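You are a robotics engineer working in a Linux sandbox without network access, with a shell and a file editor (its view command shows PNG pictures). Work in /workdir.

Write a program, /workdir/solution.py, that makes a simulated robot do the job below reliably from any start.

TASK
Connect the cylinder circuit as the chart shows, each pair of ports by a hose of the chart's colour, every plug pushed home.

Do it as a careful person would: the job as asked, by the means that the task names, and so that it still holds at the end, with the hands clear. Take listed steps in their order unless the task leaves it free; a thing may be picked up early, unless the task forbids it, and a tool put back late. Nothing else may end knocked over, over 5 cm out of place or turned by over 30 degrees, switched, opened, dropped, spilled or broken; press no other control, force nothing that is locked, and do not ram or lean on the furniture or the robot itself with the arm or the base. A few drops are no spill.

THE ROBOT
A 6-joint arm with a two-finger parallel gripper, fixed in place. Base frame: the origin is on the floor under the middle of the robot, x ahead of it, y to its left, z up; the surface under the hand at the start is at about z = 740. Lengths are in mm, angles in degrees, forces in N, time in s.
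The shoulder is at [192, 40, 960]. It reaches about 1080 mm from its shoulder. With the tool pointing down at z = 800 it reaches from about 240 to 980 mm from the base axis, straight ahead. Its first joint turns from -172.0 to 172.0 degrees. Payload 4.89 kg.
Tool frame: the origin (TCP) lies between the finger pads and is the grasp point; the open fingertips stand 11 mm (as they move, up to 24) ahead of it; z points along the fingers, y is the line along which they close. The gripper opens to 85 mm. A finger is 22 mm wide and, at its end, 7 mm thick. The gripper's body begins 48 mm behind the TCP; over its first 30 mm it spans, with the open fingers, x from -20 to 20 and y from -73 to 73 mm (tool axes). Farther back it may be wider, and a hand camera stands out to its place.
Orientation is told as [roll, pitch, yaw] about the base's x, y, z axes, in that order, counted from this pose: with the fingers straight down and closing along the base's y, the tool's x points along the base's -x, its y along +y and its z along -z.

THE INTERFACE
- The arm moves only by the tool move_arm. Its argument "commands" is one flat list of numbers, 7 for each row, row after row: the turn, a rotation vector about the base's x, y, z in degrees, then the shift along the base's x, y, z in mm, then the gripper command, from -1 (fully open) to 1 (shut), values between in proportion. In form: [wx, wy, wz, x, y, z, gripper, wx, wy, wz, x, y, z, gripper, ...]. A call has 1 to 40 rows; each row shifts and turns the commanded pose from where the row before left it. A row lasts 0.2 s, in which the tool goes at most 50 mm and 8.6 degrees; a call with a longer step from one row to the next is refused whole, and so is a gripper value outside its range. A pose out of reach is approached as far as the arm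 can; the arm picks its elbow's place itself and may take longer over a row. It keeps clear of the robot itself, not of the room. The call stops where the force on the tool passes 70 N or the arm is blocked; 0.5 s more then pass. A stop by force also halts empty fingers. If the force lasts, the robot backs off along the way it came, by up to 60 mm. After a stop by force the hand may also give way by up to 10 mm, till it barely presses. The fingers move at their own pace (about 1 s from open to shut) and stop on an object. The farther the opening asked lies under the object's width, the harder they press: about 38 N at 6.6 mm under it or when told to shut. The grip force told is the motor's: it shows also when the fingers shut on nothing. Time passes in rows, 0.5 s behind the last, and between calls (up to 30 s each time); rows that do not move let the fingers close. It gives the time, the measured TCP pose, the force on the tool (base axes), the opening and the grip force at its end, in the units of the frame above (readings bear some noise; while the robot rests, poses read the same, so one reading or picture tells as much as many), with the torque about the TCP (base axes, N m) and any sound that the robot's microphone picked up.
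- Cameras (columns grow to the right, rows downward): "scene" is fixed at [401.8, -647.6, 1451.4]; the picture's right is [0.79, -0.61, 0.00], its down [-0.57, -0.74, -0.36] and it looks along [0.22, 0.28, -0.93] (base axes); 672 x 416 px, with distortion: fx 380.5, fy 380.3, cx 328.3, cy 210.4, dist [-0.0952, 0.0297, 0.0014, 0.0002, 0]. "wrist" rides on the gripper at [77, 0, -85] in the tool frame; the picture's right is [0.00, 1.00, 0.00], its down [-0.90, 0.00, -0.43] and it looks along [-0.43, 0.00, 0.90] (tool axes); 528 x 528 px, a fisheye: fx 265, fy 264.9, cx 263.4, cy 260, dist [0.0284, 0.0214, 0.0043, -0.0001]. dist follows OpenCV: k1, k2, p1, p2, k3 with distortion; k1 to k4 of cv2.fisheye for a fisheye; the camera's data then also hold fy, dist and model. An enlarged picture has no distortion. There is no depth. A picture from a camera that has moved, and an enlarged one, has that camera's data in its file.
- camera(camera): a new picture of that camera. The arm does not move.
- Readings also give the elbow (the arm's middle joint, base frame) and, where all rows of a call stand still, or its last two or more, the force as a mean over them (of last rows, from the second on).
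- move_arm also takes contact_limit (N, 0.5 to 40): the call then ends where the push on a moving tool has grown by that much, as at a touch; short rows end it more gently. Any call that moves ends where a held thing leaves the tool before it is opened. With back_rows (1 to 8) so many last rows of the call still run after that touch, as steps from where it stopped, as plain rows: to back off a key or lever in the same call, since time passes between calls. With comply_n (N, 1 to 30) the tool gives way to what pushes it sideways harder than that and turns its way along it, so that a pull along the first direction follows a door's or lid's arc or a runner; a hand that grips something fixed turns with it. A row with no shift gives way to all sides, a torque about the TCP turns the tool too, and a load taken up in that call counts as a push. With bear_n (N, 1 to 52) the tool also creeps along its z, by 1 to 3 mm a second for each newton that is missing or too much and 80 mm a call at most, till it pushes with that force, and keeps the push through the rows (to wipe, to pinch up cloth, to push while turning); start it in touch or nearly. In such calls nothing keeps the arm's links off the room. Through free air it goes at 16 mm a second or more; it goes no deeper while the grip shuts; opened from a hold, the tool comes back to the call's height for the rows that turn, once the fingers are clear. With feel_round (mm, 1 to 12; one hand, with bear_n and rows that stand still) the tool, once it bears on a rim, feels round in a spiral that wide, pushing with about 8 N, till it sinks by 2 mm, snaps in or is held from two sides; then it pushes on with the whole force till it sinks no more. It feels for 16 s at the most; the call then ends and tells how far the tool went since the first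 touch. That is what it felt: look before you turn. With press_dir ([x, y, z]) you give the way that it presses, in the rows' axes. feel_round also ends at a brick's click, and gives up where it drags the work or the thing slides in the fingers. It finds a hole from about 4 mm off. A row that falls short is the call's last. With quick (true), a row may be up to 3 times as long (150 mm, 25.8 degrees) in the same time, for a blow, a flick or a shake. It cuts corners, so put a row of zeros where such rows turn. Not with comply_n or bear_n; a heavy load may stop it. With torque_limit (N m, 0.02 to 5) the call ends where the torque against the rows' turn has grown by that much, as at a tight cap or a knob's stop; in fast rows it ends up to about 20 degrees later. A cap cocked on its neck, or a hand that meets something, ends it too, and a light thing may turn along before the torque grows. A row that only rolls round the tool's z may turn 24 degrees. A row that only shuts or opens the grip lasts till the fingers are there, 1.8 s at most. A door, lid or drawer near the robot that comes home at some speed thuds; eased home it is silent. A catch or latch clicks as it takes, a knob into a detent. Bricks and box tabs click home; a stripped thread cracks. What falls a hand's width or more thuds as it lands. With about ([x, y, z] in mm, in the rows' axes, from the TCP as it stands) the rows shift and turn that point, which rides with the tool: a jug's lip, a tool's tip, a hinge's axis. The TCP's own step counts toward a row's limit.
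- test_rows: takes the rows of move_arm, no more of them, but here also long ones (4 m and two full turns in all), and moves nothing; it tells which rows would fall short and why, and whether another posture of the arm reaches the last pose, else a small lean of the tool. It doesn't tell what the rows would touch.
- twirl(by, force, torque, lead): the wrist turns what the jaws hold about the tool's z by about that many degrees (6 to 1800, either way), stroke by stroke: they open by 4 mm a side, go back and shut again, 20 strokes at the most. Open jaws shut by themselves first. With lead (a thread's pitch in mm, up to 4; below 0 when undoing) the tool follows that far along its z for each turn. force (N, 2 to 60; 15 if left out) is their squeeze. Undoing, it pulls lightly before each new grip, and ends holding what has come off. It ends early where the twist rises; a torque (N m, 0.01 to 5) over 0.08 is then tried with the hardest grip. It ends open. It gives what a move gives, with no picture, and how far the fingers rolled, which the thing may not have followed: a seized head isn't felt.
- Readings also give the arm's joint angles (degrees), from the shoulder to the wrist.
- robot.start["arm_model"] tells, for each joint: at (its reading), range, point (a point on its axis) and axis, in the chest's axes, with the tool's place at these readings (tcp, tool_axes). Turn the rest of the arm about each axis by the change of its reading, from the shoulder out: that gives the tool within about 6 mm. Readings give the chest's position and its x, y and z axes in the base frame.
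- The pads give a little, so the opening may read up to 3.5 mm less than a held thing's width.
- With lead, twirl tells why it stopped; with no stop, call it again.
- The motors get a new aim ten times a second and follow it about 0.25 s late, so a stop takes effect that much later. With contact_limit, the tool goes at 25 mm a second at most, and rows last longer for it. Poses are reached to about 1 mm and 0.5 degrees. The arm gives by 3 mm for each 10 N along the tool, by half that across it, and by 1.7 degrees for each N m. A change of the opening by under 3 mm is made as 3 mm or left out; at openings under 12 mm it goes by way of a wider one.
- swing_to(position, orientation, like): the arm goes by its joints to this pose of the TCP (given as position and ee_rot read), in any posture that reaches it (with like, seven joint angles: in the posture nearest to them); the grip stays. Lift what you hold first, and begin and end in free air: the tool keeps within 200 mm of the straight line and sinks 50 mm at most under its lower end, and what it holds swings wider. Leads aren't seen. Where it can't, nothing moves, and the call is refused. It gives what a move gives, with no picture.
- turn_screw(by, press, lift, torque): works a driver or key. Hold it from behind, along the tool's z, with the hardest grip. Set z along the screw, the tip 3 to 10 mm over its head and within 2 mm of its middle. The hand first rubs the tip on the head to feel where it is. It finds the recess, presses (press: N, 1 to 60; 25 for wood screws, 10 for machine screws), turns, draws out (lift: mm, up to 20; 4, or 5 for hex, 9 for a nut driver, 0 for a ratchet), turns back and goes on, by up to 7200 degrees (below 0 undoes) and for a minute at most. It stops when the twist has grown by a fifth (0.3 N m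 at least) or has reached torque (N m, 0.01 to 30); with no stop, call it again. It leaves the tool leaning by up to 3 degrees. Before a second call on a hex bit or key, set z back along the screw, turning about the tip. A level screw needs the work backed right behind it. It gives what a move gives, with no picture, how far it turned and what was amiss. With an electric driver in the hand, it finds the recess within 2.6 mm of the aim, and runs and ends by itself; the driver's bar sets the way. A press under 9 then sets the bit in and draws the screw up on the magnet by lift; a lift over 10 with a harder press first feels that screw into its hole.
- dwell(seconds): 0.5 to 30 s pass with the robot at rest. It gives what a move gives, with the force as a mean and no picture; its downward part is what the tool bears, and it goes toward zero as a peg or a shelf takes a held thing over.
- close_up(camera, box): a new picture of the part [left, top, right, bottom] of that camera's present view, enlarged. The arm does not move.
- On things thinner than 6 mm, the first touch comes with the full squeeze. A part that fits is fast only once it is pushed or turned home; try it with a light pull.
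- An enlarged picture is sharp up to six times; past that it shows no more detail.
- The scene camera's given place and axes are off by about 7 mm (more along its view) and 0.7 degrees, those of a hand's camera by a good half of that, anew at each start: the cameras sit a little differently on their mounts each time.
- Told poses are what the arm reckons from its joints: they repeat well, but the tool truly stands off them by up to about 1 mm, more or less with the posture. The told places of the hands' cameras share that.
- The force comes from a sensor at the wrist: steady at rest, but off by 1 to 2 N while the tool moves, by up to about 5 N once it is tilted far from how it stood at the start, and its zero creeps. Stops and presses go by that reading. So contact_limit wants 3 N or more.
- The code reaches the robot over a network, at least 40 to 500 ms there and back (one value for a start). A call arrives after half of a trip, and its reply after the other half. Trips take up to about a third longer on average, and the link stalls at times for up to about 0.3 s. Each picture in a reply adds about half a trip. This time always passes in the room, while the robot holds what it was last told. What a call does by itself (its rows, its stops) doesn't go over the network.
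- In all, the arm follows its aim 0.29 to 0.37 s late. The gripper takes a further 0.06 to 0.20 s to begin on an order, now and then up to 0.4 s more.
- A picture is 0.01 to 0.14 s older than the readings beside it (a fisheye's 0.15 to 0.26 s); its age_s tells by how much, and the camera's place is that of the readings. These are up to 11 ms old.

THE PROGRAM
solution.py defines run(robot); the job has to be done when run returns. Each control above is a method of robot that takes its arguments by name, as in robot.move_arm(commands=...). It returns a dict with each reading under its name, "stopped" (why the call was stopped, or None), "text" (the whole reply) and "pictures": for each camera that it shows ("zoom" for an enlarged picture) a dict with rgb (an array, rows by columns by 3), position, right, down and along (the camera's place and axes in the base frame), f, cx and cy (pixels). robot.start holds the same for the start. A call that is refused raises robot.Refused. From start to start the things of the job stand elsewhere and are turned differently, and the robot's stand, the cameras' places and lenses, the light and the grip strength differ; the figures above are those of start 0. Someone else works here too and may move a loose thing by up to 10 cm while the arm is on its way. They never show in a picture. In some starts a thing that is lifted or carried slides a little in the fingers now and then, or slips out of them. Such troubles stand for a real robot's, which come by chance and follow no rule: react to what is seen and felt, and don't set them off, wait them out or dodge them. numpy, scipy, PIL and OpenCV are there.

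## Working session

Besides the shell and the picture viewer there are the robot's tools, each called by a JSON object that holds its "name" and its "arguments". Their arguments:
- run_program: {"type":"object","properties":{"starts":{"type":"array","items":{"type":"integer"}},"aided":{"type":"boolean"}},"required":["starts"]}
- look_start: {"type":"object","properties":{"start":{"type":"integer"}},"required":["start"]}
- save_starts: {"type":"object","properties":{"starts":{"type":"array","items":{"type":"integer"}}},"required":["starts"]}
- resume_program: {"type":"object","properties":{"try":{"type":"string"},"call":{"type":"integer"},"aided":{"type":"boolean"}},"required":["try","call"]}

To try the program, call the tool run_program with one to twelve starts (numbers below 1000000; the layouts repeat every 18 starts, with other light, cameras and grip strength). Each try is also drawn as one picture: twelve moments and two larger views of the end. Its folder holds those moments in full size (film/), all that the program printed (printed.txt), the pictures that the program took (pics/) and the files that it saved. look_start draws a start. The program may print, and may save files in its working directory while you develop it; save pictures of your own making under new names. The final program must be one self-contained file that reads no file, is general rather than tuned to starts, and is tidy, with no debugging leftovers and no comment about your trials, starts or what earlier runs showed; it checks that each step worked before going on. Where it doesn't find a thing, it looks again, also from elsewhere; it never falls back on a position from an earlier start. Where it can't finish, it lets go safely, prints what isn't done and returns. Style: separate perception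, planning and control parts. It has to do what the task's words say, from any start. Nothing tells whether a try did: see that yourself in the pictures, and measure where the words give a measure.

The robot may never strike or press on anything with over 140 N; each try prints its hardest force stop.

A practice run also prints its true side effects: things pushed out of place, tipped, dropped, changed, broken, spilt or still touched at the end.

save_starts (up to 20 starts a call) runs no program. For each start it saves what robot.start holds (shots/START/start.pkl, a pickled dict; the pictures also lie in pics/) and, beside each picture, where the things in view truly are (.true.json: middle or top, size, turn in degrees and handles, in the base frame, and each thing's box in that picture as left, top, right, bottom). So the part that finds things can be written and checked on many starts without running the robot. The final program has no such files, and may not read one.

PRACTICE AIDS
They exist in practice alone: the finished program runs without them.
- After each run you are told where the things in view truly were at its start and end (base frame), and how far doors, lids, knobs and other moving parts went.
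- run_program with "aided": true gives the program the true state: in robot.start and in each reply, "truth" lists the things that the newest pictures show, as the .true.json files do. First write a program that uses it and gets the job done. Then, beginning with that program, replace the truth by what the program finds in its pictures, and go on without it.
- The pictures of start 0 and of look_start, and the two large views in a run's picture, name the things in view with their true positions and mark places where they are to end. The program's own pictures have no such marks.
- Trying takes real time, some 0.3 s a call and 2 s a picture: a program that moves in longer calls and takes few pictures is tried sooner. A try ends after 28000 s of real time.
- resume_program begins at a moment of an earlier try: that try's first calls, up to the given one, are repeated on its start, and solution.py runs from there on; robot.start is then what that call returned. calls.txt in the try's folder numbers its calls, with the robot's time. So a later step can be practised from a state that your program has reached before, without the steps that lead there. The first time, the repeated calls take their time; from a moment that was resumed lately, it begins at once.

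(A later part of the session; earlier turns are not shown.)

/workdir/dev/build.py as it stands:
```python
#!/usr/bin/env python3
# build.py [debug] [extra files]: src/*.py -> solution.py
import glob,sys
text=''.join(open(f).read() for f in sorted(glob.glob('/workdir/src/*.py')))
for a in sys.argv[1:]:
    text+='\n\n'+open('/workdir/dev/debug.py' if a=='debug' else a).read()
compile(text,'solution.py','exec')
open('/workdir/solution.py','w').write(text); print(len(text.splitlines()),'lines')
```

```bash
cd /workdir && cat src/50_job.py
```

```text
# =============================================================================
# The job
# =============================================================================

PROBES = (((0, 0), (1.6, 0), (-1.6, 0)),
          ((0, 0), (0.8, 1.4), (-0.8, -1.4), (-0.8, 1.4), (0.8, -1.4), (3, 0), (-3, 0)))
PROUD = 1.7                       # a plug that stands higher than this is not home
PATIENCE = 13                     # steps on one link before the others get their turn


class Job:
    def __init__(self, robot):
        self.arm = Arm(robot)
        self.planner = Planner(Kinematics(robot.start), None)
        self.hands = Hands(self.arm, self.planner)
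        self.eyes = Eyes(self.hands)
        self.links = []               # (port, port, colour)
        self.lying = {}               # link -> its hose as last seen, as clutter
        self.heights = {}             # port -> how far its plug was seen to be from home
        self.steps = Counter()        # link -> the steps taken on it
        self.stuck = Counter()        # link -> those since one of its plugs last went in
        self.reviewed = 0             # the sounds up to here are dealt with

    @property
    def terrain(self):
        return self.planner.terrain

    def run(self):
        try:
            self.arm.open(RELEASE_GAP)
            persist(self.eyes.find_board)
            self.links = working_order(persist(self.eyes.find_chart))
            self.planner.pairs = {a: b for link in self.links for a, b in (link[:2], link[1::-1])}
            self.take_stock([(-300, 40), (300, 40)])
            while self.missing() and min(self.steps[link] for link in self.missing()) < 3 * PATIENCE:
                self.advance(min(self.missing(), key=lambda link: self.steps[link] // PATIENCE))
        except Setback as setback:
            print(f"Not done: {setback}.")
        for a, b, colour in self.missing():
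            print(f"Not done: the {colour} hose from {a} to {b}.")

    def missing(self):
        return [link for link in self.links if len(self.done(link)) < 2 or self.proud(link)]

    def done(self, link):
        return [port for port in link[:2] if port in self.terrain.seated]

    def proud(self, link):
        return [port for port in self.done(link) if self.heights.get(port, 0) > PROUD]

    def daring(self, link):
        """How far to stray from the best plans, which grows as they fail."""
        return int(np.clip(self.steps[link] - len(self.done(link)) - 2, 0, 5))

    def others(self, link, plugs=()):
        """The clutter of all hoses but a link's own, with that of some plugs just seen."""
        return merged([clutter_of(plugs), *(rows for other, rows in self.lying.items() if other != link)])

    def around(self, link, plugs, plug):
        """The clutter round a plug that is to be taken: what was just seen, and the other links' loops."""
        loops = (rows for other, rows in self.lying.items() if other != link and self.done(other))
        return merged([clutter_of(plugs, plug), *loops])

    def advance(self, link):
        """Take the next step on a link."""
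        self.steps[link] += 1
        self.stuck[link] += 1
        try:
            if not self.done(link):
                self.first_end(link)
            elif len(self.done(link)) == 2:
                self.reseat(link, self.proud(link)[0])
            elif self.stuck[link] % 4:
                self.second_end(link)
            else:
                self.lay_anew(link)
        except Setback:
            if self.hands.hold is not None:
                self.hands.lower()
        self.hands.let_go(self.others(link))
        if len(self.done(link)) == 2 or self.arm.heard("pop", self.reviewed):
            self.review()

    def review(self):
        """Look the board over: which plugs have come out again or are not home, and how the hoses stand."""
        if self.arm.heard("pop", self.reviewed) or not self.missing():
            self.heights = {}
        self.reviewed = len(self.arm.sounds)
        open_ports, views = self.eyes.overview()
        if len(views) < 2:
            return
        for port in list(self.terrain.seated):
            if port not in open_ports and port not in self.heights:
                self.heights[port] = self.eyes.seat_height(port, views)
            if port in open_ports or self.heights[port] is None:
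                self.terrain.seat(port, None)
        plugs = {plug.port: plug for plug in Sight(views, self.terrain).survey()}
        for link in self.links:
            if self.done(link):
                self.lying[link] = hose_of(*(plugs[port] for port in self.done(link)))

    def take_stock(self, places):
        """Share the hoses that lie about out among the links that are not begun."""
        board, found = self.terrain.board, []
        for u, v in places:
            found += [plug for plug in self.eyes.survey(board.world((u, v, -45)), 240) if is_free(plug)]
        hoses = []
        for plug in sorted(found, key=lambda plug: -plug.sureness):
            rows = hose_of(plug)
            if all(plug.colour != other.colour or off_clutter(plug.centre, known) > 10 for other, known in hoses):
                hoses.append((plug, rows))
        self.lying.update(share_out(board, [link for link in self.links if not self.done(link)], hoses))

    def find_hose(self, link):
        """All plugs seen round a link's hose, and that hose's own."""
        colour = link[2]
        if link not in self.lying:
            self.take_stock([(u, v) for u in (-300, 300) for v in (-60, 160)] + [(0, 0)])
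        if link not in self.lying:
            raise Setback(f"no {colour} hose is found")
        target = middle(self.lying.pop(link))
        plugs = self.eyes.survey(target, 170, 40 * self.daring(link))
        doubt = any(other[2] == colour and len(self.done(other)) == 1 for other in self.links)
        ends = [p for p in plugs if p.colour == colour and is_free(p) and (p.partner or not doubt)]
        if not ends:
            raise Setback(f"the {colour} hose is not where it was")
        plug = min(ends, key=lambda p: np.linalg.norm(middle(hose_of(p)) - target) + 30 * (p.partner is None))
        self.lying[link] = hose_of(plug)
        return plugs, list(filter(None, (plug, plug.partner)))

    def find_loose_end(self, link):
        """All plugs seen round a half-connected hose, and its loose one."""
        port, again = self.done(link)[0], (self.stuck[link] - 1) % 4
        target = self.terrain.board.port(port)
        if link in self.lying:
            known = self.lying[link][:, :3]
            spread = (known - target) * (1, 1, 0)
            target = target + spread[np.linalg.norm(spread, axis=1).argmax()] * 0.6 - 20 * UP
        plugs = self.eyes.survey(target, 170 + 35 * again, 40 * again)
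        seated = next((p for p in plugs if p.port == port), None)
        if seated is not None and seated.partner is not None and not seated.partner.port:
            self.lying[link] = hose_of(seated)
            return plugs, seated.partner
        if seated is not None and len(seated.hose) > 20:
            strays = [p for p in plugs if p.colour == link[2] and not (p.port or p.partner)
                      and np.linalg.norm(p.centre - seated.centre) < TETHER]
            self.lying[link] = hose_of(seated, *strays)
        raise Setback(f"the other end of the {link[2]} hose is not found")

    def first_end(self, link):
        """Take a free hose by one plug and lay it from a port, or else move that plug somewhere handier."""
        planner, daring = self.planner, self.daring(link)
        plugs, ends = self.find_hose(link)
        others = self.others(link, [p for p in plugs if p not in ends])

        def effort(end):
            grasps = planner.grasps(end, PUSH_HOLDS, self.around(link, plugs, end), daring)
            reach = np.linalg.norm(end.centre - planner.kinematics.base)
            risk = 2 * ramp(self.terrain.from_edge(end.centre), 90, 30) + 12 * ramp(uncrossed(end, others), 160, 50)
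            return risk + (grasps[0].cost if grasps else reach / 80)

        plug = (min if self.stuck[link] % 3 else max)(ends, key=effort)
        views = self.eyes.inspect(plug)
        clutter, tether = self.around(link, plugs, plug), other_end(plug)
        free = uncrossed(plug, others) > 55 or daring > 1
        direct = free and planner.first_grasp(plug, link[:2], clutter, others, daring)
        self.pick(plug, direct or planner.relocation(plug, tether, clutter, others, daring), views)
        if not (direct and self.lay(link, others)):
            self.put_down(link, tether, others)

    def second_end(self, link):
        """Take a half-connected hose's loose plug to its port, or else move it somewhere handier."""
        planner, daring = self.planner, self.daring(link)
        plugs, plug = self.find_loose_end(link)
        port = self.planner.pairs[self.done(link)[0]]
        views = self.eyes.inspect(plug)
        others = self.others(link, [p for p in plugs if p not in (plug, plug.partner)])
        clutter, tether = self.around(link, plugs, plug), other_end(plug)
        direct = planner.second_grasp(plug, port, tether, clutter, others, daring)
        self.pick(plug, direct or planner.relocation(plug, tether, clutter, others, daring), views)
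        if not (direct and self.plug_in(link, port, tether, others)):
            self.put_down(link, tether, others)

    def lay_anew(self, link):
        """Draw a half-connected hose's seated plug out again and lay the hose out afresh."""
        port, others, daring = self.done(link)[0], self.others(link), self.daring(link)
        self.draw_out(link, port,
                      lambda plug, clutter: self.planner.first_grasp(plug, link[:2], clutter, others, daring))
        if not self.lay(link, others):
            self.put_down(link, self.terrain.board.port(port), others)

    def reseat(self, link, port):
        """Draw out a plug that something keeps from going home, and put it in again from the side."""
        others, daring = self.others(link), self.daring(link)
        tether = self.terrain.seated_plug(self.planner.pairs[port]).at(-CONE_END)
        self.draw_out(link, port,
                      lambda plug, clutter: self.planner.second_grasp(plug, port, tether, clutter, others, daring))
        if not self.plug_in(link, port, tether, others, wary=True):
            self.put_down(link, tether, others)

    def draw_out(self, link, port, plan):
        """Take a port's plug with the grasp that `plan` finds for it among the clutter."""
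        plug, own = self.terrain.seated_plug(port), self.lying.get(link, merged([]))
        plug.centre += self.heights.get(port, 0) * UP
        clutter = merged([own[np.linalg.norm(own[:, :3] - plug.centre, axis=1) > 45], self.others(link)])
        self.terrain.seat(port, None)
        try:
            self.pick(plug, plan(plug, clutter), None)
        except Setback:
            if self.hands.hold is None:
                self.terrain.seat(port, plug.colour)
            raise
        self.reviewed = len(self.arm.sounds)

    def pick(self, plug, grasp, views):
        """Go to a plug, see once more where it is, take it and see how it is held."""
        if grasp is None:
            raise Setback("the plug cannot be gripped")
        self.arm.open(grasp.gap)
        self.hands.travel(grasp.above, grasp.rot)
        if views is not None and not grasp.hold.by_hose:
            expected = plug.centre
            self.eyes.refit(plug, views + [self.eyes.snap(plug.centre, 35)])
            grasp.pos = grasp.pos + plug.centre - expected
        self.hands.take(grasp)
        if grasp.hold.pushable:
            self.eyes.check_hold()

    def lay(self, link, clutter):
        """Lay the held hose out from one of its ports and plug it in there; gives False if there is no way."""
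        hold = self.hands.hold
        plan = hold.pushable and self.planner.laying(self.arm.pose, hold, link[:2], clutter, self.daring(link))
        if not plan:
            return False
        port, spot, path = plan
        self.lying.pop(link, None)
        self.hands.move(*path)
        self.planner.aims.setdefault(port, []).append(spot)
        self.lying[link] = hose_between(self.terrain.board.port(port), spot)
        if not self.plug_in(link, port, spot, clutter, there=True):
            self.put_down(link, spot, clutter)
        return True

    def plug_in(self, link, port, tether, clutter, there=False, wary=False):
        """Bring the held plug to a port, unless it is there, and push it home; gives whether it snapped in."""
        arm, hands, eyes = self.arm, self.hands, self.eyes
        for offsets in PROBES:
            if not there:
                options = self.planner.insertions(hands.hold, port, tether, clutter, arm.pose, wary)
                if not (hands.hold.pushable and options):
                    break
                hands.carry(options, tether, clutter)
            eyes.check_hold()
            if hands.hold.pushable and hands.push_home(eyes.find_mouth(port), offsets):
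                self.terrain.seat(port, link[2])
                self.heights.pop(port, None)
                self.stuck[link] = 0
                return True
            there, wary = False, True
        return False

    def put_down(self, link, tether, clutter):
        self.hands.put_down(tether, clutter)
        self.lying[link] = hose_between(tether, self.arm.pos)


def persist(step, times=3):
    """The result of a step that may take more than one go."""
    for _ in range(times - 1):
        try:
            return step()
        except Setback:
            continue
    return step()


def is_free(plug):
    return not plug.port and not (plug.partner and plug.partner.port)


def other_end(plug):
    return plug.partner.at(-CONE_END) if plug.partner else plug.at(-80)


def hose_of(*plugs):
    """The clutter of one hose, from one or both of its plugs."""
    ends = np.array([[*plug.at(-CONE_END), HOSE_RADIUS] for plug in plugs])
    return merged([ends, clutter_of([*plugs, *(p.partner for p in plugs if p.partner and not p.partner.port)])])


def hose_between(start, end):
    return np.c_[np.linspace(start, end, 40), np.full(40, HOSE_RADIUS)]


def middle(clutter):
    return (clutter[:, :3].min(0) + clutter[:, :3].max(0)) / 2


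def working_order(links):
    """The links that reach the middle of the board before the others, each lot from the back to the front."""
    def rank(link):
        ports = np.array([PORTS[port] for port in link[:2]])
        return np.abs(ports[:, 0]).min() > 40, -ports[:, 1].sum()

    return sorted(links, key=rank)


def share_out(board, links, hoses):
    """For each link a hose of its colour, so that all in all they lie near their ports."""
    cost = np.array([[np.sum((middle(rows) - (board.port(a) + board.port(b)) / 2) ** 2)
                      + 1e5 * (plug.partner is None) + 1e7 * (plug.colour != colour)
                      for plug, rows in hoses] for a, b, colour in links]).reshape(len(links), len(hoses))
    return {links[i]: hoses[j][1] for i, j in zip(*linear_sum_assignment(cost)) if cost[i, j] < 1e7}


def run(robot):
    Job(robot).run()
```

```bash
cd /workdir && grep -h -E '^(12|0|16) ' dev/dryA.txt; python3 dev/build.py debug; rm -rf dev/src_020; cp -r src dev/src_020; ls runs | tail -15; df -h /workdir | tail -1
```

```text
0 (127, -567) steps 17 t1219 cpu32 PUT (-340, 159) !! the fingers did not shut on the plug alone PUT (-380, 179) | A phi175 tw20 (-297, 144)  h-25  valve 4 h-104  | B phi5 tw-19 (248, 139)  h-155  valve 2 h-54  | valve 1 phi24 tw-19 (166, 69)  h-135  P2 h-34  | valve 14 phi145 tw39 (-226, 139)  h-74  green 2 h-154  | valve 12 phi35 tw-39 (225, 137)  h-105  red 2 h-25  | green 1 phi175 tw40 (-324, 5)  h-45  P1 h-84  | red 1 phi-5 tw-39 (327, -37)  h-145  P3 h-105 
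12 (160, -726) steps 14 t1096 cpu26 ROOM -inf pick/travel swing | valve 4 phi145 tw-19 (-194, 150)  h-15  A h-154  ROOM -inf advance/let_go | B phi15 tw0 (284, 203)  h-164  valve 2 h-54  | P2 phi-175 tw0 (-213, -73)  h4  valve 1 h-165  | green 2 phi-145 tw19 (-299, -88)  h15  valve 14 h-75  | valve 12 phi35 tw-39 (237, 131)  h-105  red 2 h-14  | green 1 phi-175 tw40 (-314, -27)  h-35  P1 h-85  | red 1 phi5 tw-39 (319, -13)  h-135  P3 h-95 
16 (168, -669) steps 17 t1241 cpu31 PUT (-320, 99) PUT (-279, 120) PUT (-279, 174) | valve 4 phi165 tw0 (-223, 96)  h-14  A h-164  | B phi5 tw0 (260, 136)  h-174  valve 2 h-55  | valve 1 phi24 tw-20 (166, 69)  h-134  P2 h-34  | valve 14 phi145 tw40 (-226, 139)  h-75  green 2 h-154  | valve 12 phi35 tw-40 (225, 137)  h-104  red 2 h-24  | green 1 phi175 tw40 (-324, 5)  h-45  P1 h-85  | red 1 phi-5 tw-39 (327, -37)  h-145  P3 h-105 
2199 lines
017_start33
018_start33
019_start36
019_start37
019_start39
019_start42
019_start43
019_start46
019_start47
019_start48
019_start49
019_start50
019_start51
019_start53
020_start53
/dev/vda        252G  8.2G   73G  11% /
```

{"name": "run_program", "arguments": {"starts": [56,58,59,62,63,70,54,64,67,60,66,68], "aided": false}}

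```text
start 56: the program ran to its end; ended at 1486 s after 519 calls; force stops 0; side effects: none; picture: runs/021_start56/film.png
truly, at the start (base frame, mm): blue hose middle [647.0, -33.0, 743.0]; blue hose plug middle [559.0, -79.0, 747.0], turned -46.0 degrees; blue hose plug middle [587.0, -112.0, 747.0], turned 130.0 degrees; yellow hose middle [729.0, -93.0, 745.0]; yellow hose plug middle [639.0, -136.0, 747.0], turned 130.0 degrees; yellow hose plug middle [669.0, -173.0, 747.0], turned 138.0 degrees; blue hose middle [679.0, -165.0, 743.0]; blue hose plug middle [582.0, -182.0, 747.0], turned 113.0 degrees; blue hose plug middle [598.0, -223.0, 747.0], turned 112.0 degrees; black hose middle [751.0, -237.0, 743.0]; black hose plug middle [662.0, -280.0, 747.0], turned -50.0 degrees; black hose plug middle [689.0, -315.0, 747.0], turned 127.0 degrees; blue hose middle [164.0, -603.0, 743.0]; blue hose plug middle [194.0, -508.0, 747.0], turned 143.0 degrees; blue hose plug middle [232.0, -531.0, 747.0], turned 149.0 degrees; yellow hose middle [236.0, -691.0, 743.0]
truly, at the end (base frame, mm): blue hose middle [512.0, -256.0, 816.0]; blue hose plug middle [436.0, -300.0, 798.0], turned 63.0 degrees; blue hose plug middle [542.0, -276.0, 799.0], turned -171.0 degrees; yellow hose middle [583.0, -375.0, 829.0]; yellow hose plug middle [576.0, -310.0, 799.0], turned 162.0 degrees; yellow hose plug middle [528.0, -362.0, 799.0], turned -162.0 degrees; blue hose middle [444.0, -372.0, 888.0]; blue hose plug middle [469.0, -398.0, 799.0], turned 64.0 degrees; blue hose plug middle [404.0, -333.0, 799.0], turned -136.0 degrees; black hose middle [589.0, -434.0, 883.0]; black hose plug middle [637.0, -414.0, 799.0], turned 33.0 degrees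; black hose plug middle [522.0, -415.0, 799.0], turned -140.0 degrees; blue hose middle [374.0, -429.0, 877.0]; blue hose plug middle [371.0, -366.0, 799.0], turned 42.0 degrees; blue hose plug middle [346.0, -471.0, 798.0], turned -91.0 degrees; yellow hose middle [433.0, -523.0, 848.0]

start 58: the program ran to its end; ended at 1359 s after 515 calls; force stops 0; side effects: none; picture: runs/021_start58/film.png
truly, at the start (base frame, mm): blue hose middle [773.0, 6.0, 743.0]; blue hose plug middle [686.0, -42.0, 747.0], turned -45.0 degrees; blue hose plug middle [715.0, -75.0, 747.0], turned 131.0 degrees; yellow hose middle [851.0, -85.0, 743.0]; yellow hose plug middle [758.0, -119.0, 747.0], turned -56.0 degrees; yellow hose plug middle [782.0, -156.0, 747.0], turned 122.0 degrees; blue hose middle [929.0, -90.0, 743.0]; blue hose plug middle [844.0, -142.0, 747.0], turned -43.0 degrees; blue hose plug middle [875.0, -173.0, 747.0], turned 133.0 degrees; black hose middle [965.0, -137.0, 743.0]; black hose plug middle [892.0, -205.0, 747.0], turned -31.0 degrees; black hose plug middle [929.0, -230.0, 747.0], turned 145.0 degrees; blue hose middle [331.0, -532.0, 743.0]; blue hose plug middle [338.0, -433.0, 747.0], turned 157.0 degrees; blue hose plug middle [380.0, -446.0, 747.0], turned 163.0 degrees; yellow hose middle [425.0, -592.0, 743.0]
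truly, at the end (base frame, mm): blue hose middle [595.0, -281.0, 878.0]; blue hose plug middle [610.0, -327.0, 799.0], turned 51.0 degrees; blue hose plug middle [545.0, -263.0, 799.0], turned -131.0 degrees; yellow hose middle [656.0, -267.0, 811.0]; yellow hose plug middle [717.0, -239.0, 799.0], turned -90.0 degrees; yellow hose plug middle [670.0, -290.0, 799.0], turned 149.0 degrees; blue hose middle [667.0, -239.0, 830.0]; blue hose plug middle [683.0, -205.0, 799.0], turned -168.0 degrees; blue hose plug middle [578.0, -230.0, 799.0], turned -178.0 degrees; black hose middle [741.0, -316.0, 808.0]; black hose plug middle [664.0, -345.0, 799.0], turned 58.0 degrees; black hose plug middle [779.0, -343.0, 799.0], turned -136.0 degrees; blue hose middle [538.0, -364.0, 858.0]; blue hose plug middle [513.0, -295.0, 799.0], turned 9.0 degrees; blue hose plug middle [488.0, -400.0, 799.0], turned -39.0 degrees; yellow hose middle [532.0, -364.0, 836.0]

start 59: the program ran to its end; ended at 1490 s after 558 calls; force stops 0; side effects: none; picture: runs/021_start59/film.png
truly, at the start (base frame, mm): blue hose middle [699.0, 8.0, 743.0]; blue hose plug middle [622.0, -55.0, 747.0], turned -34.0 degrees; blue hose plug middle [657.0, -82.0, 747.0], turned 141.0 degrees; yellow hose middle [758.0, -76.0, 743.0]; yellow hose plug middle [671.0, -124.0, 747.0], turned -47.0 degrees; yellow hose plug middle [700.0, -157.0, 747.0], turned 131.0 degrees; blue hose middle [837.0, -76.0, 743.0]; blue hose plug middle [765.0, -145.0, 747.0], turned -30.0 degrees; blue hose plug middle [802.0, -169.0, 747.0], turned 146.0 degrees; black hose middle [959.0, -209.0, 743.0]; black hose plug middle [868.0, -249.0, 747.0], turned -52.0 degrees; black hose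 plug middle [894.0, -284.0, 747.0], turned 125.0 degrees; blue hose middle [183.0, -512.0, 743.0]; blue hose plug middle [262.0, -452.0, 747.0], turned 108.0 degrees; blue hose plug middle [281.0, -493.0, 747.0], turned 114.0 degrees; yellow hose middle [259.0, -570.0, 743.0]
truly, at the end (base frame, mm): blue hose middle [511.0, -304.0, 887.0]; blue hose plug middle [540.0, -327.0, 799.0], turned 53.0 degrees; blue hose plug middle [474.0, -263.0, 799.0], turned -130.0 degrees; yellow hose middle [660.0, -300.0, 847.0]; yellow hose plug middle [646.0, -239.0, 799.0], turned 168.0 degrees; yellow hose plug middle [599.0, -291.0, 799.0], turned -157.0 degrees; blue hose middle [574.0, -214.0, 882.0]; blue hose plug middle [508.0, -230.0, 799.0], turned 78.0 degrees; blue hose plug middle [612.0, -205.0, 799.0], turned 179.0 degrees; black hose middle [653.0, -346.0, 882.0]; black hose plug middle [708.0, -343.0, 799.0], turned -175.0 degrees; black hose plug middle [593.0, -345.0, 799.0], turned -81.0 degrees; blue hose middle [447.0, -365.0, 869.0]; blue hose plug middle [442.0, -295.0, 799.0], turned 51.0 degrees; blue hose plug middle [417.0, -400.0, 799.0], turned -84.0 degrees; yellow hose middle [506.0, -451.0, 825.0]

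start 62: the program ran to its end; ended at 1501 s after 564 calls; force stops 0; side effects: none; picture: runs/021_start62/film.png
truly, at the start (base frame, mm): blue hose middle [634.0, -65.0, 743.0]; blue hose plug middle [571.0, -142.0, 747.0], turned 153.0 degrees; blue hose plug middle [611.0, -161.0, 747.0], turned 153.0 degrees; yellow hose middle [726.0, -141.0, 743.0]; yellow hose plug middle [644.0, -195.0, 747.0], turned -43.0 degrees; yellow hose plug middle [675.0, -226.0, 747.0], turned 135.0 degrees; blue hose middle [824.0, -204.0, 743.0]; blue hose plug middle [743.0, -263.0, 747.0], turned -37.0 degrees; blue hose plug middle [776.0, -292.0, 747.0], turned 138.0 degrees; black hose middle [905.0, -394.0, 743.0]; black hose plug middle [813.0, -432.0, 747.0], turned -53.0 degrees; black hose plug middle [838.0, -468.0, 747.0], turned 124.0 degrees; blue hose middle [176.0, -596.0, 743.0]; blue hose plug middle [232.0, -514.0, 747.0], turned 126.0 degrees; blue hose plug middle [262.0, -547.0, 747.0], turned 132.0 degrees; yellow hose middle [244.0, -682.0, 743.0]
truly, at the end (base frame, mm): blue hose middle [546.0, -286.0, 819.0]; blue hose plug middle [472.0, -336.0, 798.0], turned 94.0 degrees; blue hose plug middle [577.0, -311.0, 799.0], turned -171.0 degrees; yellow hose middle [563.0, -390.0, 809.0]; yellow hose plug middle [611.0, -345.0, 799.0], turned -90.0 degrees; yellow hose plug middle [563.0, -397.0, 799.0], turned 152.0 degrees; blue hose middle [452.0, -441.0, 815.0]; blue hose plug middle [504.0, -433.0, 799.0], turned 89.0 degrees; blue hose plug middle [439.0, -368.0, 799.0], turned 147.0 degrees; black hose middle [593.0, -444.0, 814.0]; black hose plug middle [672.0, -449.0, 799.0], turned -134.0 degrees; black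 hose plug middle [558.0, -450.0, 798.0], turned 144.0 degrees; blue hose middle [356.0, -475.0, 822.0]; blue hose plug middle [407.0, -401.0, 799.0], turned 5.0 degrees; blue hose plug middle [382.0, -506.0, 799.0], turned -102.0 degrees; yellow hose middle [420.0, -494.0, 808.0]

start 63: the program ran to its end; ended at 1646 s after 581 calls; force stops 0; side effects: none; picture: runs/021_start63/film.png
truly, at the start (base frame, mm): blue hose middle [684.0, 67.0, 745.0]; blue hose plug middle [602.0, 9.0, 747.0], turned 137.0 degrees; blue hose plug middle [632.0, -16.0, 747.0], turned 142.0 degrees; yellow hose middle [690.0, -15.0, 743.0]; yellow hose plug middle [634.0, -93.0, 747.0], turned 159.0 degrees; yellow hose plug middle [673.0, -115.0, 747.0], turned 156.0 degrees; blue hose middle [825.0, -96.0, 743.0]; blue hose plug middle [729.0, -124.0, 747.0], turned -57.0 degrees; blue hose plug middle [751.0, -162.0, 747.0], turned 118.0 degrees; black hose middle [933.0, -202.0, 743.0]; black hose plug middle [835.0, -218.0, 747.0], turned -66.0 degrees; black hose plug middle [852.0, -259.0, 747.0], turned 111.0 degrees; blue hose middle [202.0, -456.0, 743.0]; blue hose plug middle [241.0, -365.0, 747.0], turned 138.0 degrees; blue hose plug middle [277.0, -391.0, 747.0], turned 143.0 degrees; yellow hose middle [266.0, -542.0, 743.0]
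truly, at the end (base frame, mm): blue hose middle [548.0, -151.0, 816.0]; blue hose plug middle [472.0, -194.0, 799.0], turned 69.0 degrees; blue hose plug middle [577.0, -170.0, 799.0], turned 178.0 degrees; yellow hose middle [616.0, -250.0, 811.0]; yellow hose plug middle [611.0, -204.0, 799.0], turned -75.0 degrees; yellow hose plug middle [563.0, -255.0, 799.0], turned -161.0 degrees; blue hose middle [490.0, -232.0, 806.0]; blue hose plug middle [439.0, -227.0, 799.0], turned -130.0 degrees; blue hose plug middle [504.0, -292.0, 799.0], turned 78.0 degrees; black hose middle [601.0, -303.0, 815.0]; black hose plug middle [672.0, -307.0, 799.0], turned -141.0 degrees; black hose plug middle [558.0, -309.0, 799.0], turned 147.0 degrees; blue hose middle [366.0, -333.0, 816.0]; blue hose plug middle [407.0, -260.0, 799.0], turned 63.0 degrees; blue hose plug middle [382.0, -365.0, 799.0], turned -101.0 degrees; yellow hose middle [473.0, -356.0, 823.0]

start 70: the program ran to its end; ended at 1762 s after 598 calls; force stops 0; side effects: none; picture: runs/021_start70/film.png
truly, at the start (base frame, mm): blue hose middle [812.0, -79.0, 743.0]; blue hose plug middle [713.0, -87.0, 747.0], turned 104.0 degrees; blue hose plug middle [726.0, -129.0, 747.0], turned 106.0 degrees; yellow hose middle [871.0, -116.0, 743.0]; yellow hose plug middle [776.0, -146.0, 747.0], turned -59.0 degrees; yellow hose plug middle [798.0, -184.0, 747.0], turned 118.0 degrees; blue hose middle [923.0, -122.0, 745.0]; blue hose plug middle [850.0, -189.0, 747.0], turned -48.0 degrees; blue hose plug middle [884.0, -214.0, 747.0], turned -34.0 degrees; black hose middle [1008.0, -239.0, 743.0]; black hose plug middle [910.0, -255.0, 747.0], turned -66.0 degrees; black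 hose plug middle [926.0, -296.0, 747.0], turned 111.0 degrees; blue hose middle [357.0, -584.0, 743.0]; blue hose plug middle [367.0, -486.0, 747.0], turned -14.0 degrees; blue hose plug middle [408.0, -500.0, 747.0], turned 161.0 degrees; yellow hose middle [414.0, -598.0, 747.0]
truly, at the end (base frame, mm): blue hose middle [603.0, -377.0, 819.0]; blue hose plug middle [646.0, -363.0, 799.0], turned 92.0 degrees; blue hose plug middle [581.0, -297.0, 799.0], turned -165.0 degrees; yellow hose middle [702.0, -318.0, 809.0]; yellow hose plug middle [752.0, -274.0, 799.0], turned -90.0 degrees; yellow hose plug middle [706.0, -326.0, 801.0], turned -172.0 degrees; blue hose middle [668.0, -258.0, 882.0]; blue hose plug middle [719.0, -240.0, 799.0], turned -171.0 degrees; blue hose plug middle [613.0, -265.0, 799.0], turned -56.0 degrees; black hose middle [758.0, -351.0, 808.0]; black hose plug middle [700.0, -380.0, 799.0], turned -149.0 degrees; black hose plug middle [814.0, -378.0, 799.0], turned 114.0 degrees; blue hose middle [499.0, -405.0, 823.0]; blue hose plug middle [548.0, -330.0, 799.0], turned 6.0 degrees; blue hose plug middle [524.0, -436.0, 799.0], turned -100.0 degrees; yellow hose middle [558.0, -421.0, 815.0]

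start 54: the program ran to its end; ended at 1438 s after 557 calls; force stops 0; side effects: none; picture: runs/021_start54/film.png
truly, at the start (base frame, mm): blue hose middle [753.0, 5.0, 743.0]; blue hose plug middle [657.0, -19.0, 747.0], turned -60.0 degrees; blue hose plug middle [676.0, -58.0, 747.0], turned 116.0 degrees; yellow hose middle [761.0, -62.0, 743.0]; yellow hose plug middle [677.0, -114.0, 747.0], turned -44.0 degrees; yellow hose plug middle [708.0, -146.0, 747.0], turned 134.0 degrees; blue hose middle [879.0, -106.0, 743.0]; blue hose plug middle [786.0, -140.0, 747.0], turned -53.0 degrees; blue hose plug middle [810.0, -177.0, 747.0], turned 122.0 degrees; black hose middle [946.0, -249.0, 743.0]; black hose plug middle [848.0, -264.0, 747.0], turned -67.0 degrees; black hose plug middle [863.0, -305.0, 747.0], turned 110.0 degrees; blue hose middle [210.0, -504.0, 743.0]; blue hose plug middle [265.0, -422.0, 747.0], turned 127.0 degrees; blue hose plug middle [296.0, -454.0, 747.0], turned 133.0 degrees; yellow hose middle [275.0, -587.0, 746.0]
truly, at the end (base frame, mm): blue hose middle [585.0, -184.0, 822.0]; blue hose plug middle [507.0, -230.0, 799.0], turned 77.0 degrees; blue hose plug middle [613.0, -205.0, 799.0], turned -179.0 degrees; yellow hose middle [664.0, -291.0, 850.0]; yellow hose plug middle [599.0, -290.0, 799.0], turned 82.0 degrees; yellow hose plug middle [646.0, -239.0, 799.0], turned -166.0 degrees; blue hose middle [530.0, -288.0, 811.0]; blue hose plug middle [475.0, -262.0, 799.0], turned -129.0 degrees; blue hose plug middle [540.0, -328.0, 799.0], turned 143.0 degrees; black hose middle [682.0, -319.0, 813.0]; black hose plug middle [594.0, -344.0, 799.0], turned 84.0 degrees; black hose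 plug middle [708.0, -343.0, 799.0], turned 169.0 degrees; blue hose middle [399.0, -368.0, 816.0]; blue hose plug middle [442.0, -295.0, 799.0], turned 46.0 degrees; blue hose plug middle [417.0, -400.0, 798.0], turned -102.0 degrees; yellow hose middle [505.0, -454.0, 840.0]

start 64: the program ran to its end; ended at 1357 s after 534 calls; force stops 0; side effects: none; picture: runs/021_start64/film.png
truly, at the start (base frame, mm): blue hose middle [699.0, -19.0, 743.0]; blue hose plug middle [640.0, -99.0, 747.0], turned -17.0 degrees; blue hose plug middle [681.0, -116.0, 747.0], turned 156.0 degrees; yellow hose middle [784.0, -140.0, 743.0]; yellow hose plug middle [695.0, -184.0, 747.0], turned -49.0 degrees; yellow hose plug middle [723.0, -218.0, 747.0], turned 129.0 degrees; blue hose middle [847.0, -206.0, 743.0]; blue hose plug middle [756.0, -246.0, 747.0], turned -50.0 degrees; blue hose plug middle [782.0, -282.0, 747.0], turned 126.0 degrees; black hose middle [905.0, -284.0, 743.0]; black hose plug middle [810.0, -311.0, 747.0], turned -59.0 degrees; black hose plug middle [831.0, -350.0, 747.0], turned 117.0 degrees; blue hose middle [202.0, -586.0, 743.0]; blue hose plug middle [244.0, -496.0, 747.0], turned 136.0 degrees; blue hose plug middle [279.0, -523.0, 747.0], turned 142.0 degrees; yellow hose middle [303.0, -646.0, 743.0]
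truly, at the end (base frame, mm): blue hose middle [582.0, -254.0, 816.0]; blue hose plug middle [507.0, -300.0, 798.0], turned 73.0 degrees; blue hose plug middle [613.0, -275.0, 799.0], turned -168.0 degrees; yellow hose middle [651.0, -376.0, 847.0]; yellow hose plug middle [646.0, -310.0, 799.0], turned 171.0 degrees; yellow hose plug middle [599.0, -361.0, 799.0], turned -139.0 degrees; blue hose middle [500.0, -369.0, 887.0]; blue hose plug middle [474.0, -333.0, 799.0], turned -91.0 degrees; blue hose plug middle [540.0, -398.0, 799.0], turned 90.0 degrees; black hose middle [655.0, -382.0, 812.0]; black hose plug middle [594.0, -415.0, 799.0], turned -152.0 degrees; black hose plug middle [708.0, -413.0, 799.0], turned 95.0 degrees; blue hose middle [442.0, -429.0, 879.0]; blue hose plug middle [442.0, -366.0, 799.0], turned 11.0 degrees; blue hose plug middle [417.0, -471.0, 799.0], turned -80.0 degrees; yellow hose middle [518.0, -508.0, 825.0]

start 67: the program ran to its end; ended at 1885 s after 655 calls; force stops 0; side effects: none; picture: runs/021_start67/film.png
truly, at the start (base frame, mm): blue hose middle [788.0, -162.0, 743.0]; blue hose plug middle [693.0, -192.0, 747.0], turned -56.0 degrees; blue hose plug middle [716.0, -230.0, 747.0], turned 120.0 degrees; yellow hose middle [812.0, -256.0, 743.0]; yellow hose plug middle [720.0, -291.0, 747.0], turned -55.0 degrees; yellow hose plug middle [744.0, -328.0, 747.0], turned 123.0 degrees; blue hose middle [879.0, -325.0, 743.0]; blue hose plug middle [784.0, -354.0, 747.0], turned -57.0 degrees; blue hose plug middle [806.0, -392.0, 747.0], turned 119.0 degrees; black hose middle [970.0, -323.0, 743.0]; black hose plug middle [883.0, -371.0, 747.0], turned -48.0 degrees; black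 hose plug middle [912.0, -404.0, 747.0], turned 131.0 degrees; blue hose middle [279.0, -696.0, 743.0]; blue hose plug middle [338.0, -617.0, 747.0], turned 124.0 degrees; blue hose plug middle [367.0, -650.0, 747.0], turned 130.0 degrees; yellow hose middle [298.0, -773.0, 746.0]
truly, at the end (base frame, mm): blue hose middle [619.0, -361.0, 817.0]; blue hose plug middle [543.0, -406.0, 799.0], turned 76.0 degrees; blue hose plug middle [648.0, -382.0, 799.0], turned 179.0 degrees; yellow hose middle [688.0, -481.0, 839.0]; yellow hose plug middle [682.0, -415.0, 799.0], turned 172.0 degrees; yellow hose plug middle [634.0, -467.0, 798.0], turned -108.0 degrees; blue hose middle [568.0, -447.0, 809.0]; blue hose plug middle [510.0, -439.0, 799.0], turned -118.0 degrees; blue hose plug middle [575.0, -504.0, 799.0], turned 126.0 degrees; black hose middle [694.0, -566.0, 825.0]; black hose plug middle [743.0, -519.0, 799.0], turned -10.0 degrees; black hose plug middle [629.0, -521.0, 799.0], turned -171.0 degrees; blue hose middle [481.0, -536.0, 878.0]; blue hose plug middle [478.0, -472.0, 799.0], turned 15.0 degrees; blue hose plug middle [453.0, -577.0, 799.0], turned -83.0 degrees; yellow hose middle [483.0, -558.0, 822.0]

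start 60: the program ran to its end; ended at 2433 s after 1007 calls; force stops 0; side effects: none; picture: runs/021_start60/film.png
truly, at the start (base frame, mm): blue hose middle [658.0, 17.0, 743.0]; blue hose plug middle [598.0, -62.0, 747.0], turned 150.0 degrees; blue hose plug middle [638.0, -80.0, 747.0], turned 155.0 degrees; yellow hose middle [782.0, -44.0, 743.0]; yellow hose plug middle [695.0, -92.0, 747.0], turned -47.0 degrees; yellow hose plug middle [725.0, -124.0, 747.0], turned 131.0 degrees; blue hose middle [800.0, -128.0, 743.0]; blue hose plug middle [715.0, -180.0, 747.0], turned -41.0 degrees; blue hose plug middle [746.0, -212.0, 747.0], turned 134.0 degrees; black hose middle [919.0, -174.0, 743.0]; black hose plug middle [823.0, -200.0, 747.0], turned -60.0 degrees; black hose plug middle [844.0, -239.0, 747.0], turned 117.0 degrees; blue hose middle [251.0, -481.0, 743.0]; blue hose plug middle [273.0, -384.0, 747.0], turned 149.0 degrees; blue hose plug middle [313.0, -403.0, 747.0], turned 154.0 degrees; yellow hose middle [333.0, -578.0, 745.0]
truly, at the end (base frame, mm): blue hose middle [571.0, -250.0, 869.0]; blue hose plug middle [507.0, -230.0, 799.0], turned 39.0 degrees; blue hose plug middle [612.0, -205.0, 799.0], turned 145.0 degrees; yellow hose middle [652.0, -269.0, 806.0]; yellow hose plug middle [646.0, -239.0, 799.0], turned -106.0 degrees; yellow hose plug middle [599.0, -291.0, 799.0], turned 165.0 degrees; blue hose middle [539.0, -287.0, 849.0]; blue hose plug middle [540.0, -327.0, 799.0], turned 94.0 degrees; blue hose plug middle [475.0, -262.0, 799.0], turned -39.0 degrees; black hose middle [641.0, -342.0, 816.0]; black hose plug middle [708.0, -343.0, 799.0], turned -145.0 degrees; black hose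 plug middle [594.0, -345.0, 799.0], turned 153.0 degrees; blue hose middle [399.0, -370.0, 817.0]; blue hose plug middle [442.0, -295.0, 799.0], turned 50.0 degrees; blue hose plug middle [417.0, -400.0, 799.0], turned -101.0 degrees; yellow hose middle [462.0, -440.0, 803.0]

start 66: the program ran to its end; ended at 1465 s after 564 calls; force stops 0; side effects: none; picture: runs/021_start66/film.png
truly, at the start (base frame, mm): blue hose middle [803.0, -68.0, 743.0]; blue hose plug middle [731.0, -137.0, 747.0], turned -29.0 degrees; blue hose plug middle [768.0, -161.0, 747.0], turned 146.0 degrees; yellow hose middle [895.0, -113.0, 743.0]; yellow hose plug middle [830.0, -187.0, 747.0], turned -27.0 degrees; yellow hose plug middle [869.0, -208.0, 747.0], turned 151.0 degrees; blue hose middle [994.0, -162.0, 743.0]; blue hose plug middle [914.0, -221.0, 747.0], turned -37.0 degrees; blue hose plug middle [948.0, -250.0, 747.0], turned 139.0 degrees; black hose middle [1002.0, -260.0, 743.0]; black hose plug middle [940.0, -337.0, 747.0], turned -24.0 degrees; black hose plug middle [979.0, -357.0, 747.0], turned 153.0 degrees; blue hose middle [370.0, -608.0, 743.0]; blue hose plug middle [370.0, -509.0, 747.0], turned 161.0 degrees; blue hose plug middle [413.0, -519.0, 747.0], turned 166.0 degrees; yellow hose middle [472.0, -663.0, 743.0]
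truly, at the end (base frame, mm): blue hose middle [664.0, -354.0, 879.0]; blue hose plug middle [681.0, -398.0, 799.0], turned 58.0 degrees; blue hose plug middle [616.0, -334.0, 799.0], turned -131.0 degrees; yellow hose middle [727.0, -342.0, 812.0]; yellow hose plug middle [787.0, -310.0, 799.0], turned -107.0 degrees; yellow hose plug middle [740.0, -361.0, 798.0], turned 155.0 degrees; blue hose middle [734.0, -320.0, 837.0]; blue hose plug middle [754.0, -276.0, 799.0], turned 179.0 degrees; blue hose plug middle [648.0, -301.0, 799.0], turned -169.0 degrees; black hose middle [791.0, -374.0, 817.0]; black hose plug middle [735.0, -415.0, 799.0], turned -144.0 degrees; black hose plug middle [849.0, -414.0, 799.0], turned 82.0 degrees; blue hose middle [541.0, -449.0, 823.0]; blue hose plug middle [584.0, -366.0, 799.0], turned 11.0 degrees; blue hose plug middle [559.0, -471.0, 799.0], turned -93.0 degrees; yellow hose middle [647.0, -522.0, 825.0]

start 68: the program ran to its end; ended at 1454 s after 528 calls; force stops 0; side effects: none; picture: runs/021_start68/film.png
truly, at the start (base frame, mm): blue hose middle [681.0, 102.0, 743.0]; blue hose plug middle [609.0, 33.0, 747.0], turned -29.0 degrees; blue hose plug middle [646.0, 9.0, 747.0], turned 146.0 degrees; yellow hose middle [753.0, 42.0, 743.0]; yellow hose plug middle [673.0, -15.0, 747.0], turned -40.0 degrees; yellow hose plug middle [706.0, -44.0, 747.0], turned 138.0 degrees; blue hose middle [826.0, -27.0, 743.0]; blue hose plug middle [754.0, -95.0, 747.0], turned -30.0 degrees; blue hose plug middle [790.0, -120.0, 747.0], turned 145.0 degrees; black hose middle [984.0, -60.0, 743.0]; black hose plug middle [888.0, -83.0, 747.0], turned -62.0 degrees; black hose plug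 middle [907.0, -123.0, 747.0], turned 115.0 degrees; blue hose middle [272.0, -367.0, 743.0]; blue hose plug middle [342.0, -297.0, 747.0], turned 116.0 degrees; blue hose plug middle [366.0, -335.0, 747.0], turned 121.0 degrees; yellow hose middle [354.0, -478.0, 743.0]
truly, at the end (base frame, mm): blue hose middle [618.0, -77.0, 816.0]; blue hose plug middle [542.0, -124.0, 799.0], turned 74.0 degrees; blue hose plug middle [648.0, -99.0, 799.0], turned -172.0 degrees; yellow hose middle [700.0, -187.0, 846.0]; yellow hose plug middle [634.0, -185.0, 799.0], turned 98.0 degrees; yellow hose plug middle [682.0, -133.0, 799.0], turned 168.0 degrees; blue hose middle [538.0, -233.0, 816.0]; blue hose plug middle [575.0, -221.0, 799.0], turned 91.0 degrees; blue hose plug middle [510.0, -156.0, 799.0], turned -120.0 degrees; black hose middle [712.0, -213.0, 810.0]; black hose plug middle [628.0, -238.0, 799.0], turned 54.0 degrees; black hose plug middle [743.0, -237.0, 799.0], turned -162.0 degrees; blue hose middle [426.0, -262.0, 822.0]; blue hose plug middle [477.0, -189.0, 799.0], turned -3.0 degrees; blue hose plug middle [453.0, -294.0, 799.0], turned -100.0 degrees; yellow hose middle [553.0, -343.0, 840.0]
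```

```bash
cd /workdir; cat dev/ov; cat dev/lg; cat runs/021_start*/printed.txt | head; dev/ov runs/021_start* 2>&1 | cut -c1-220 | head -120
```

```text
#!/bin/bash
# overview of troubles in a run, one paragraph each
for r in "$@"; do echo "== $r"; grep -E "SETBACK|PUT|END|pop|Error|thud|SHED|HOSE|RESEAT|ANEW|LOST \['|=====" /workdir/runs/$r/log.txt | sed -E "s/^ *([0-9]+) +[0-9]+ +/\1 /; s/ +/ /g; s/SETBACK (the )?/!/; s/BY HOSE.*/TUG/; s/PUT DOWN.*/put/; s/HEARD //; s/^[0-9]+ ===== \('([^']*)', '([^']*)'.*/<\1-\2>/; s/valve /v/g; s/other end of the .* hose is not found/no-end/; s/plug cannot be gripped/no-grip/; s/something is in the fingers' way/in-way/; s/fingers did not shut on the plug alone/bad-gap/; s/review: unseen//; s/SHED.*/SHED/" | tr '\n' ';' | sed 's/;/; /g'; echo; done
#!/bin/bash
# lg run from to [width]
awk -v a=$2 -v b=$3 '$1>=a && $1<=b' /workdir/runs/$1/log.txt | grep -vE "HEARD snap$|^ *[0-9]+ +[0-9]+ +\[|  fit 2|hold lean" | sed -E 's/^ *([0-9]+) +[0-9]+ +/\1 /; s/ +/ /g; s/\[ /[/g; s/\.[0-9]? / /g; s/\.[0-9]?\]/]/g; s/ q \[.*//; s/ring-model.*//; s/TRUE-est/T/; s/: the force on the tool.*commanded pos//; s/move_arm//' | cut -c1-${4:-170}
== runs/021_start54
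grep: /workdir/runs/runs/021_start54/log.txt: No such file or directory

== runs/021_start56
grep: /workdir/runs/runs/021_start56/log.txt: No such file or directory

== runs/021_start58
grep: /workdir/runs/runs/021_start58/log.txt: No such file or directory

== runs/021_start59
grep: /workdir/runs/runs/021_start59/log.txt: No such file or directory

== runs/021_start60
grep: /workdir/runs/runs/021_start60/log.txt: No such file or directory

== runs/021_start62
grep: /workdir/runs/runs/021_start62/log.txt: No such file or directory

== runs/021_start63
grep: /workdir/runs/runs/021_start63/log.txt: No such file or directory

== runs/021_start64
grep: /workdir/runs/runs/021_start64/log.txt: No such file or directory

== runs/021_start66
grep: /workdir/runs/runs/021_start66/log.txt: No such file or directory

== runs/021_start67
grep: /workdir/runs/runs/021_start67/log.txt: No such file or directory

== runs/021_start68
grep: /workdir/runs/runs/021_start68/log.txt: No such file or directory

== runs/021_start70
grep: /workdir/runs/runs/021_start70/log.txt: No such file or directory
```

```bash
cd /workdir && grep -n -E 'HEIGHT|RESEAT|review|END|=====|HEARD' runs/021_start70/log.txt | cut -c1-200
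```

```text
5:  30   62 ===== ('valve 4', 'A', 'black')
30: 102  274    HEARD snap
44: 132  354    HEARD snap
47: 143  382 review: unseen [] LOST []
49: 143  382 ===== ('valve 2', 'B', 'black')
62: 170  459    HEARD snap
75: 200  552    HEARD snap
78: 210  576 review: unseen [] LOST []
80: 210  576 ===== ('P2', 'valve 1', 'blue')
93: 237  662    HEARD snap
106: 266  752    HEARD snap
109: 276  777 review: unseen [] LOST []
111: 276  777 ===== ('green 2', 'valve 14', 'yellow')
124: 305  868    HEARD snap
156: 354 1000    HEARD snap
159: 364 1027 review: unseen [] LOST []
161: 364 1027 ===== ('red 2', 'valve 12', 'yellow')
183: 420 1209    HEARD snap
196: 449 1298    HEARD snap
199: 459 1324 review: unseen [] LOST []
201: 459 1324 ===== ('P1', 'green 1', 'blue')
214: 488 1423    HEARD snap
227: 517 1513    HEARD snap
230: 527 1540 review: unseen [] LOST []
232: 527 1540 ===== ('P3', 'red 1', 'blue')
247: 558 1639    HEARD snap
261: 588 1735    HEARD snap
264: 598 1761 review: unseen [] LOST []
266: 598 1761 END cpu 153 missing []
```

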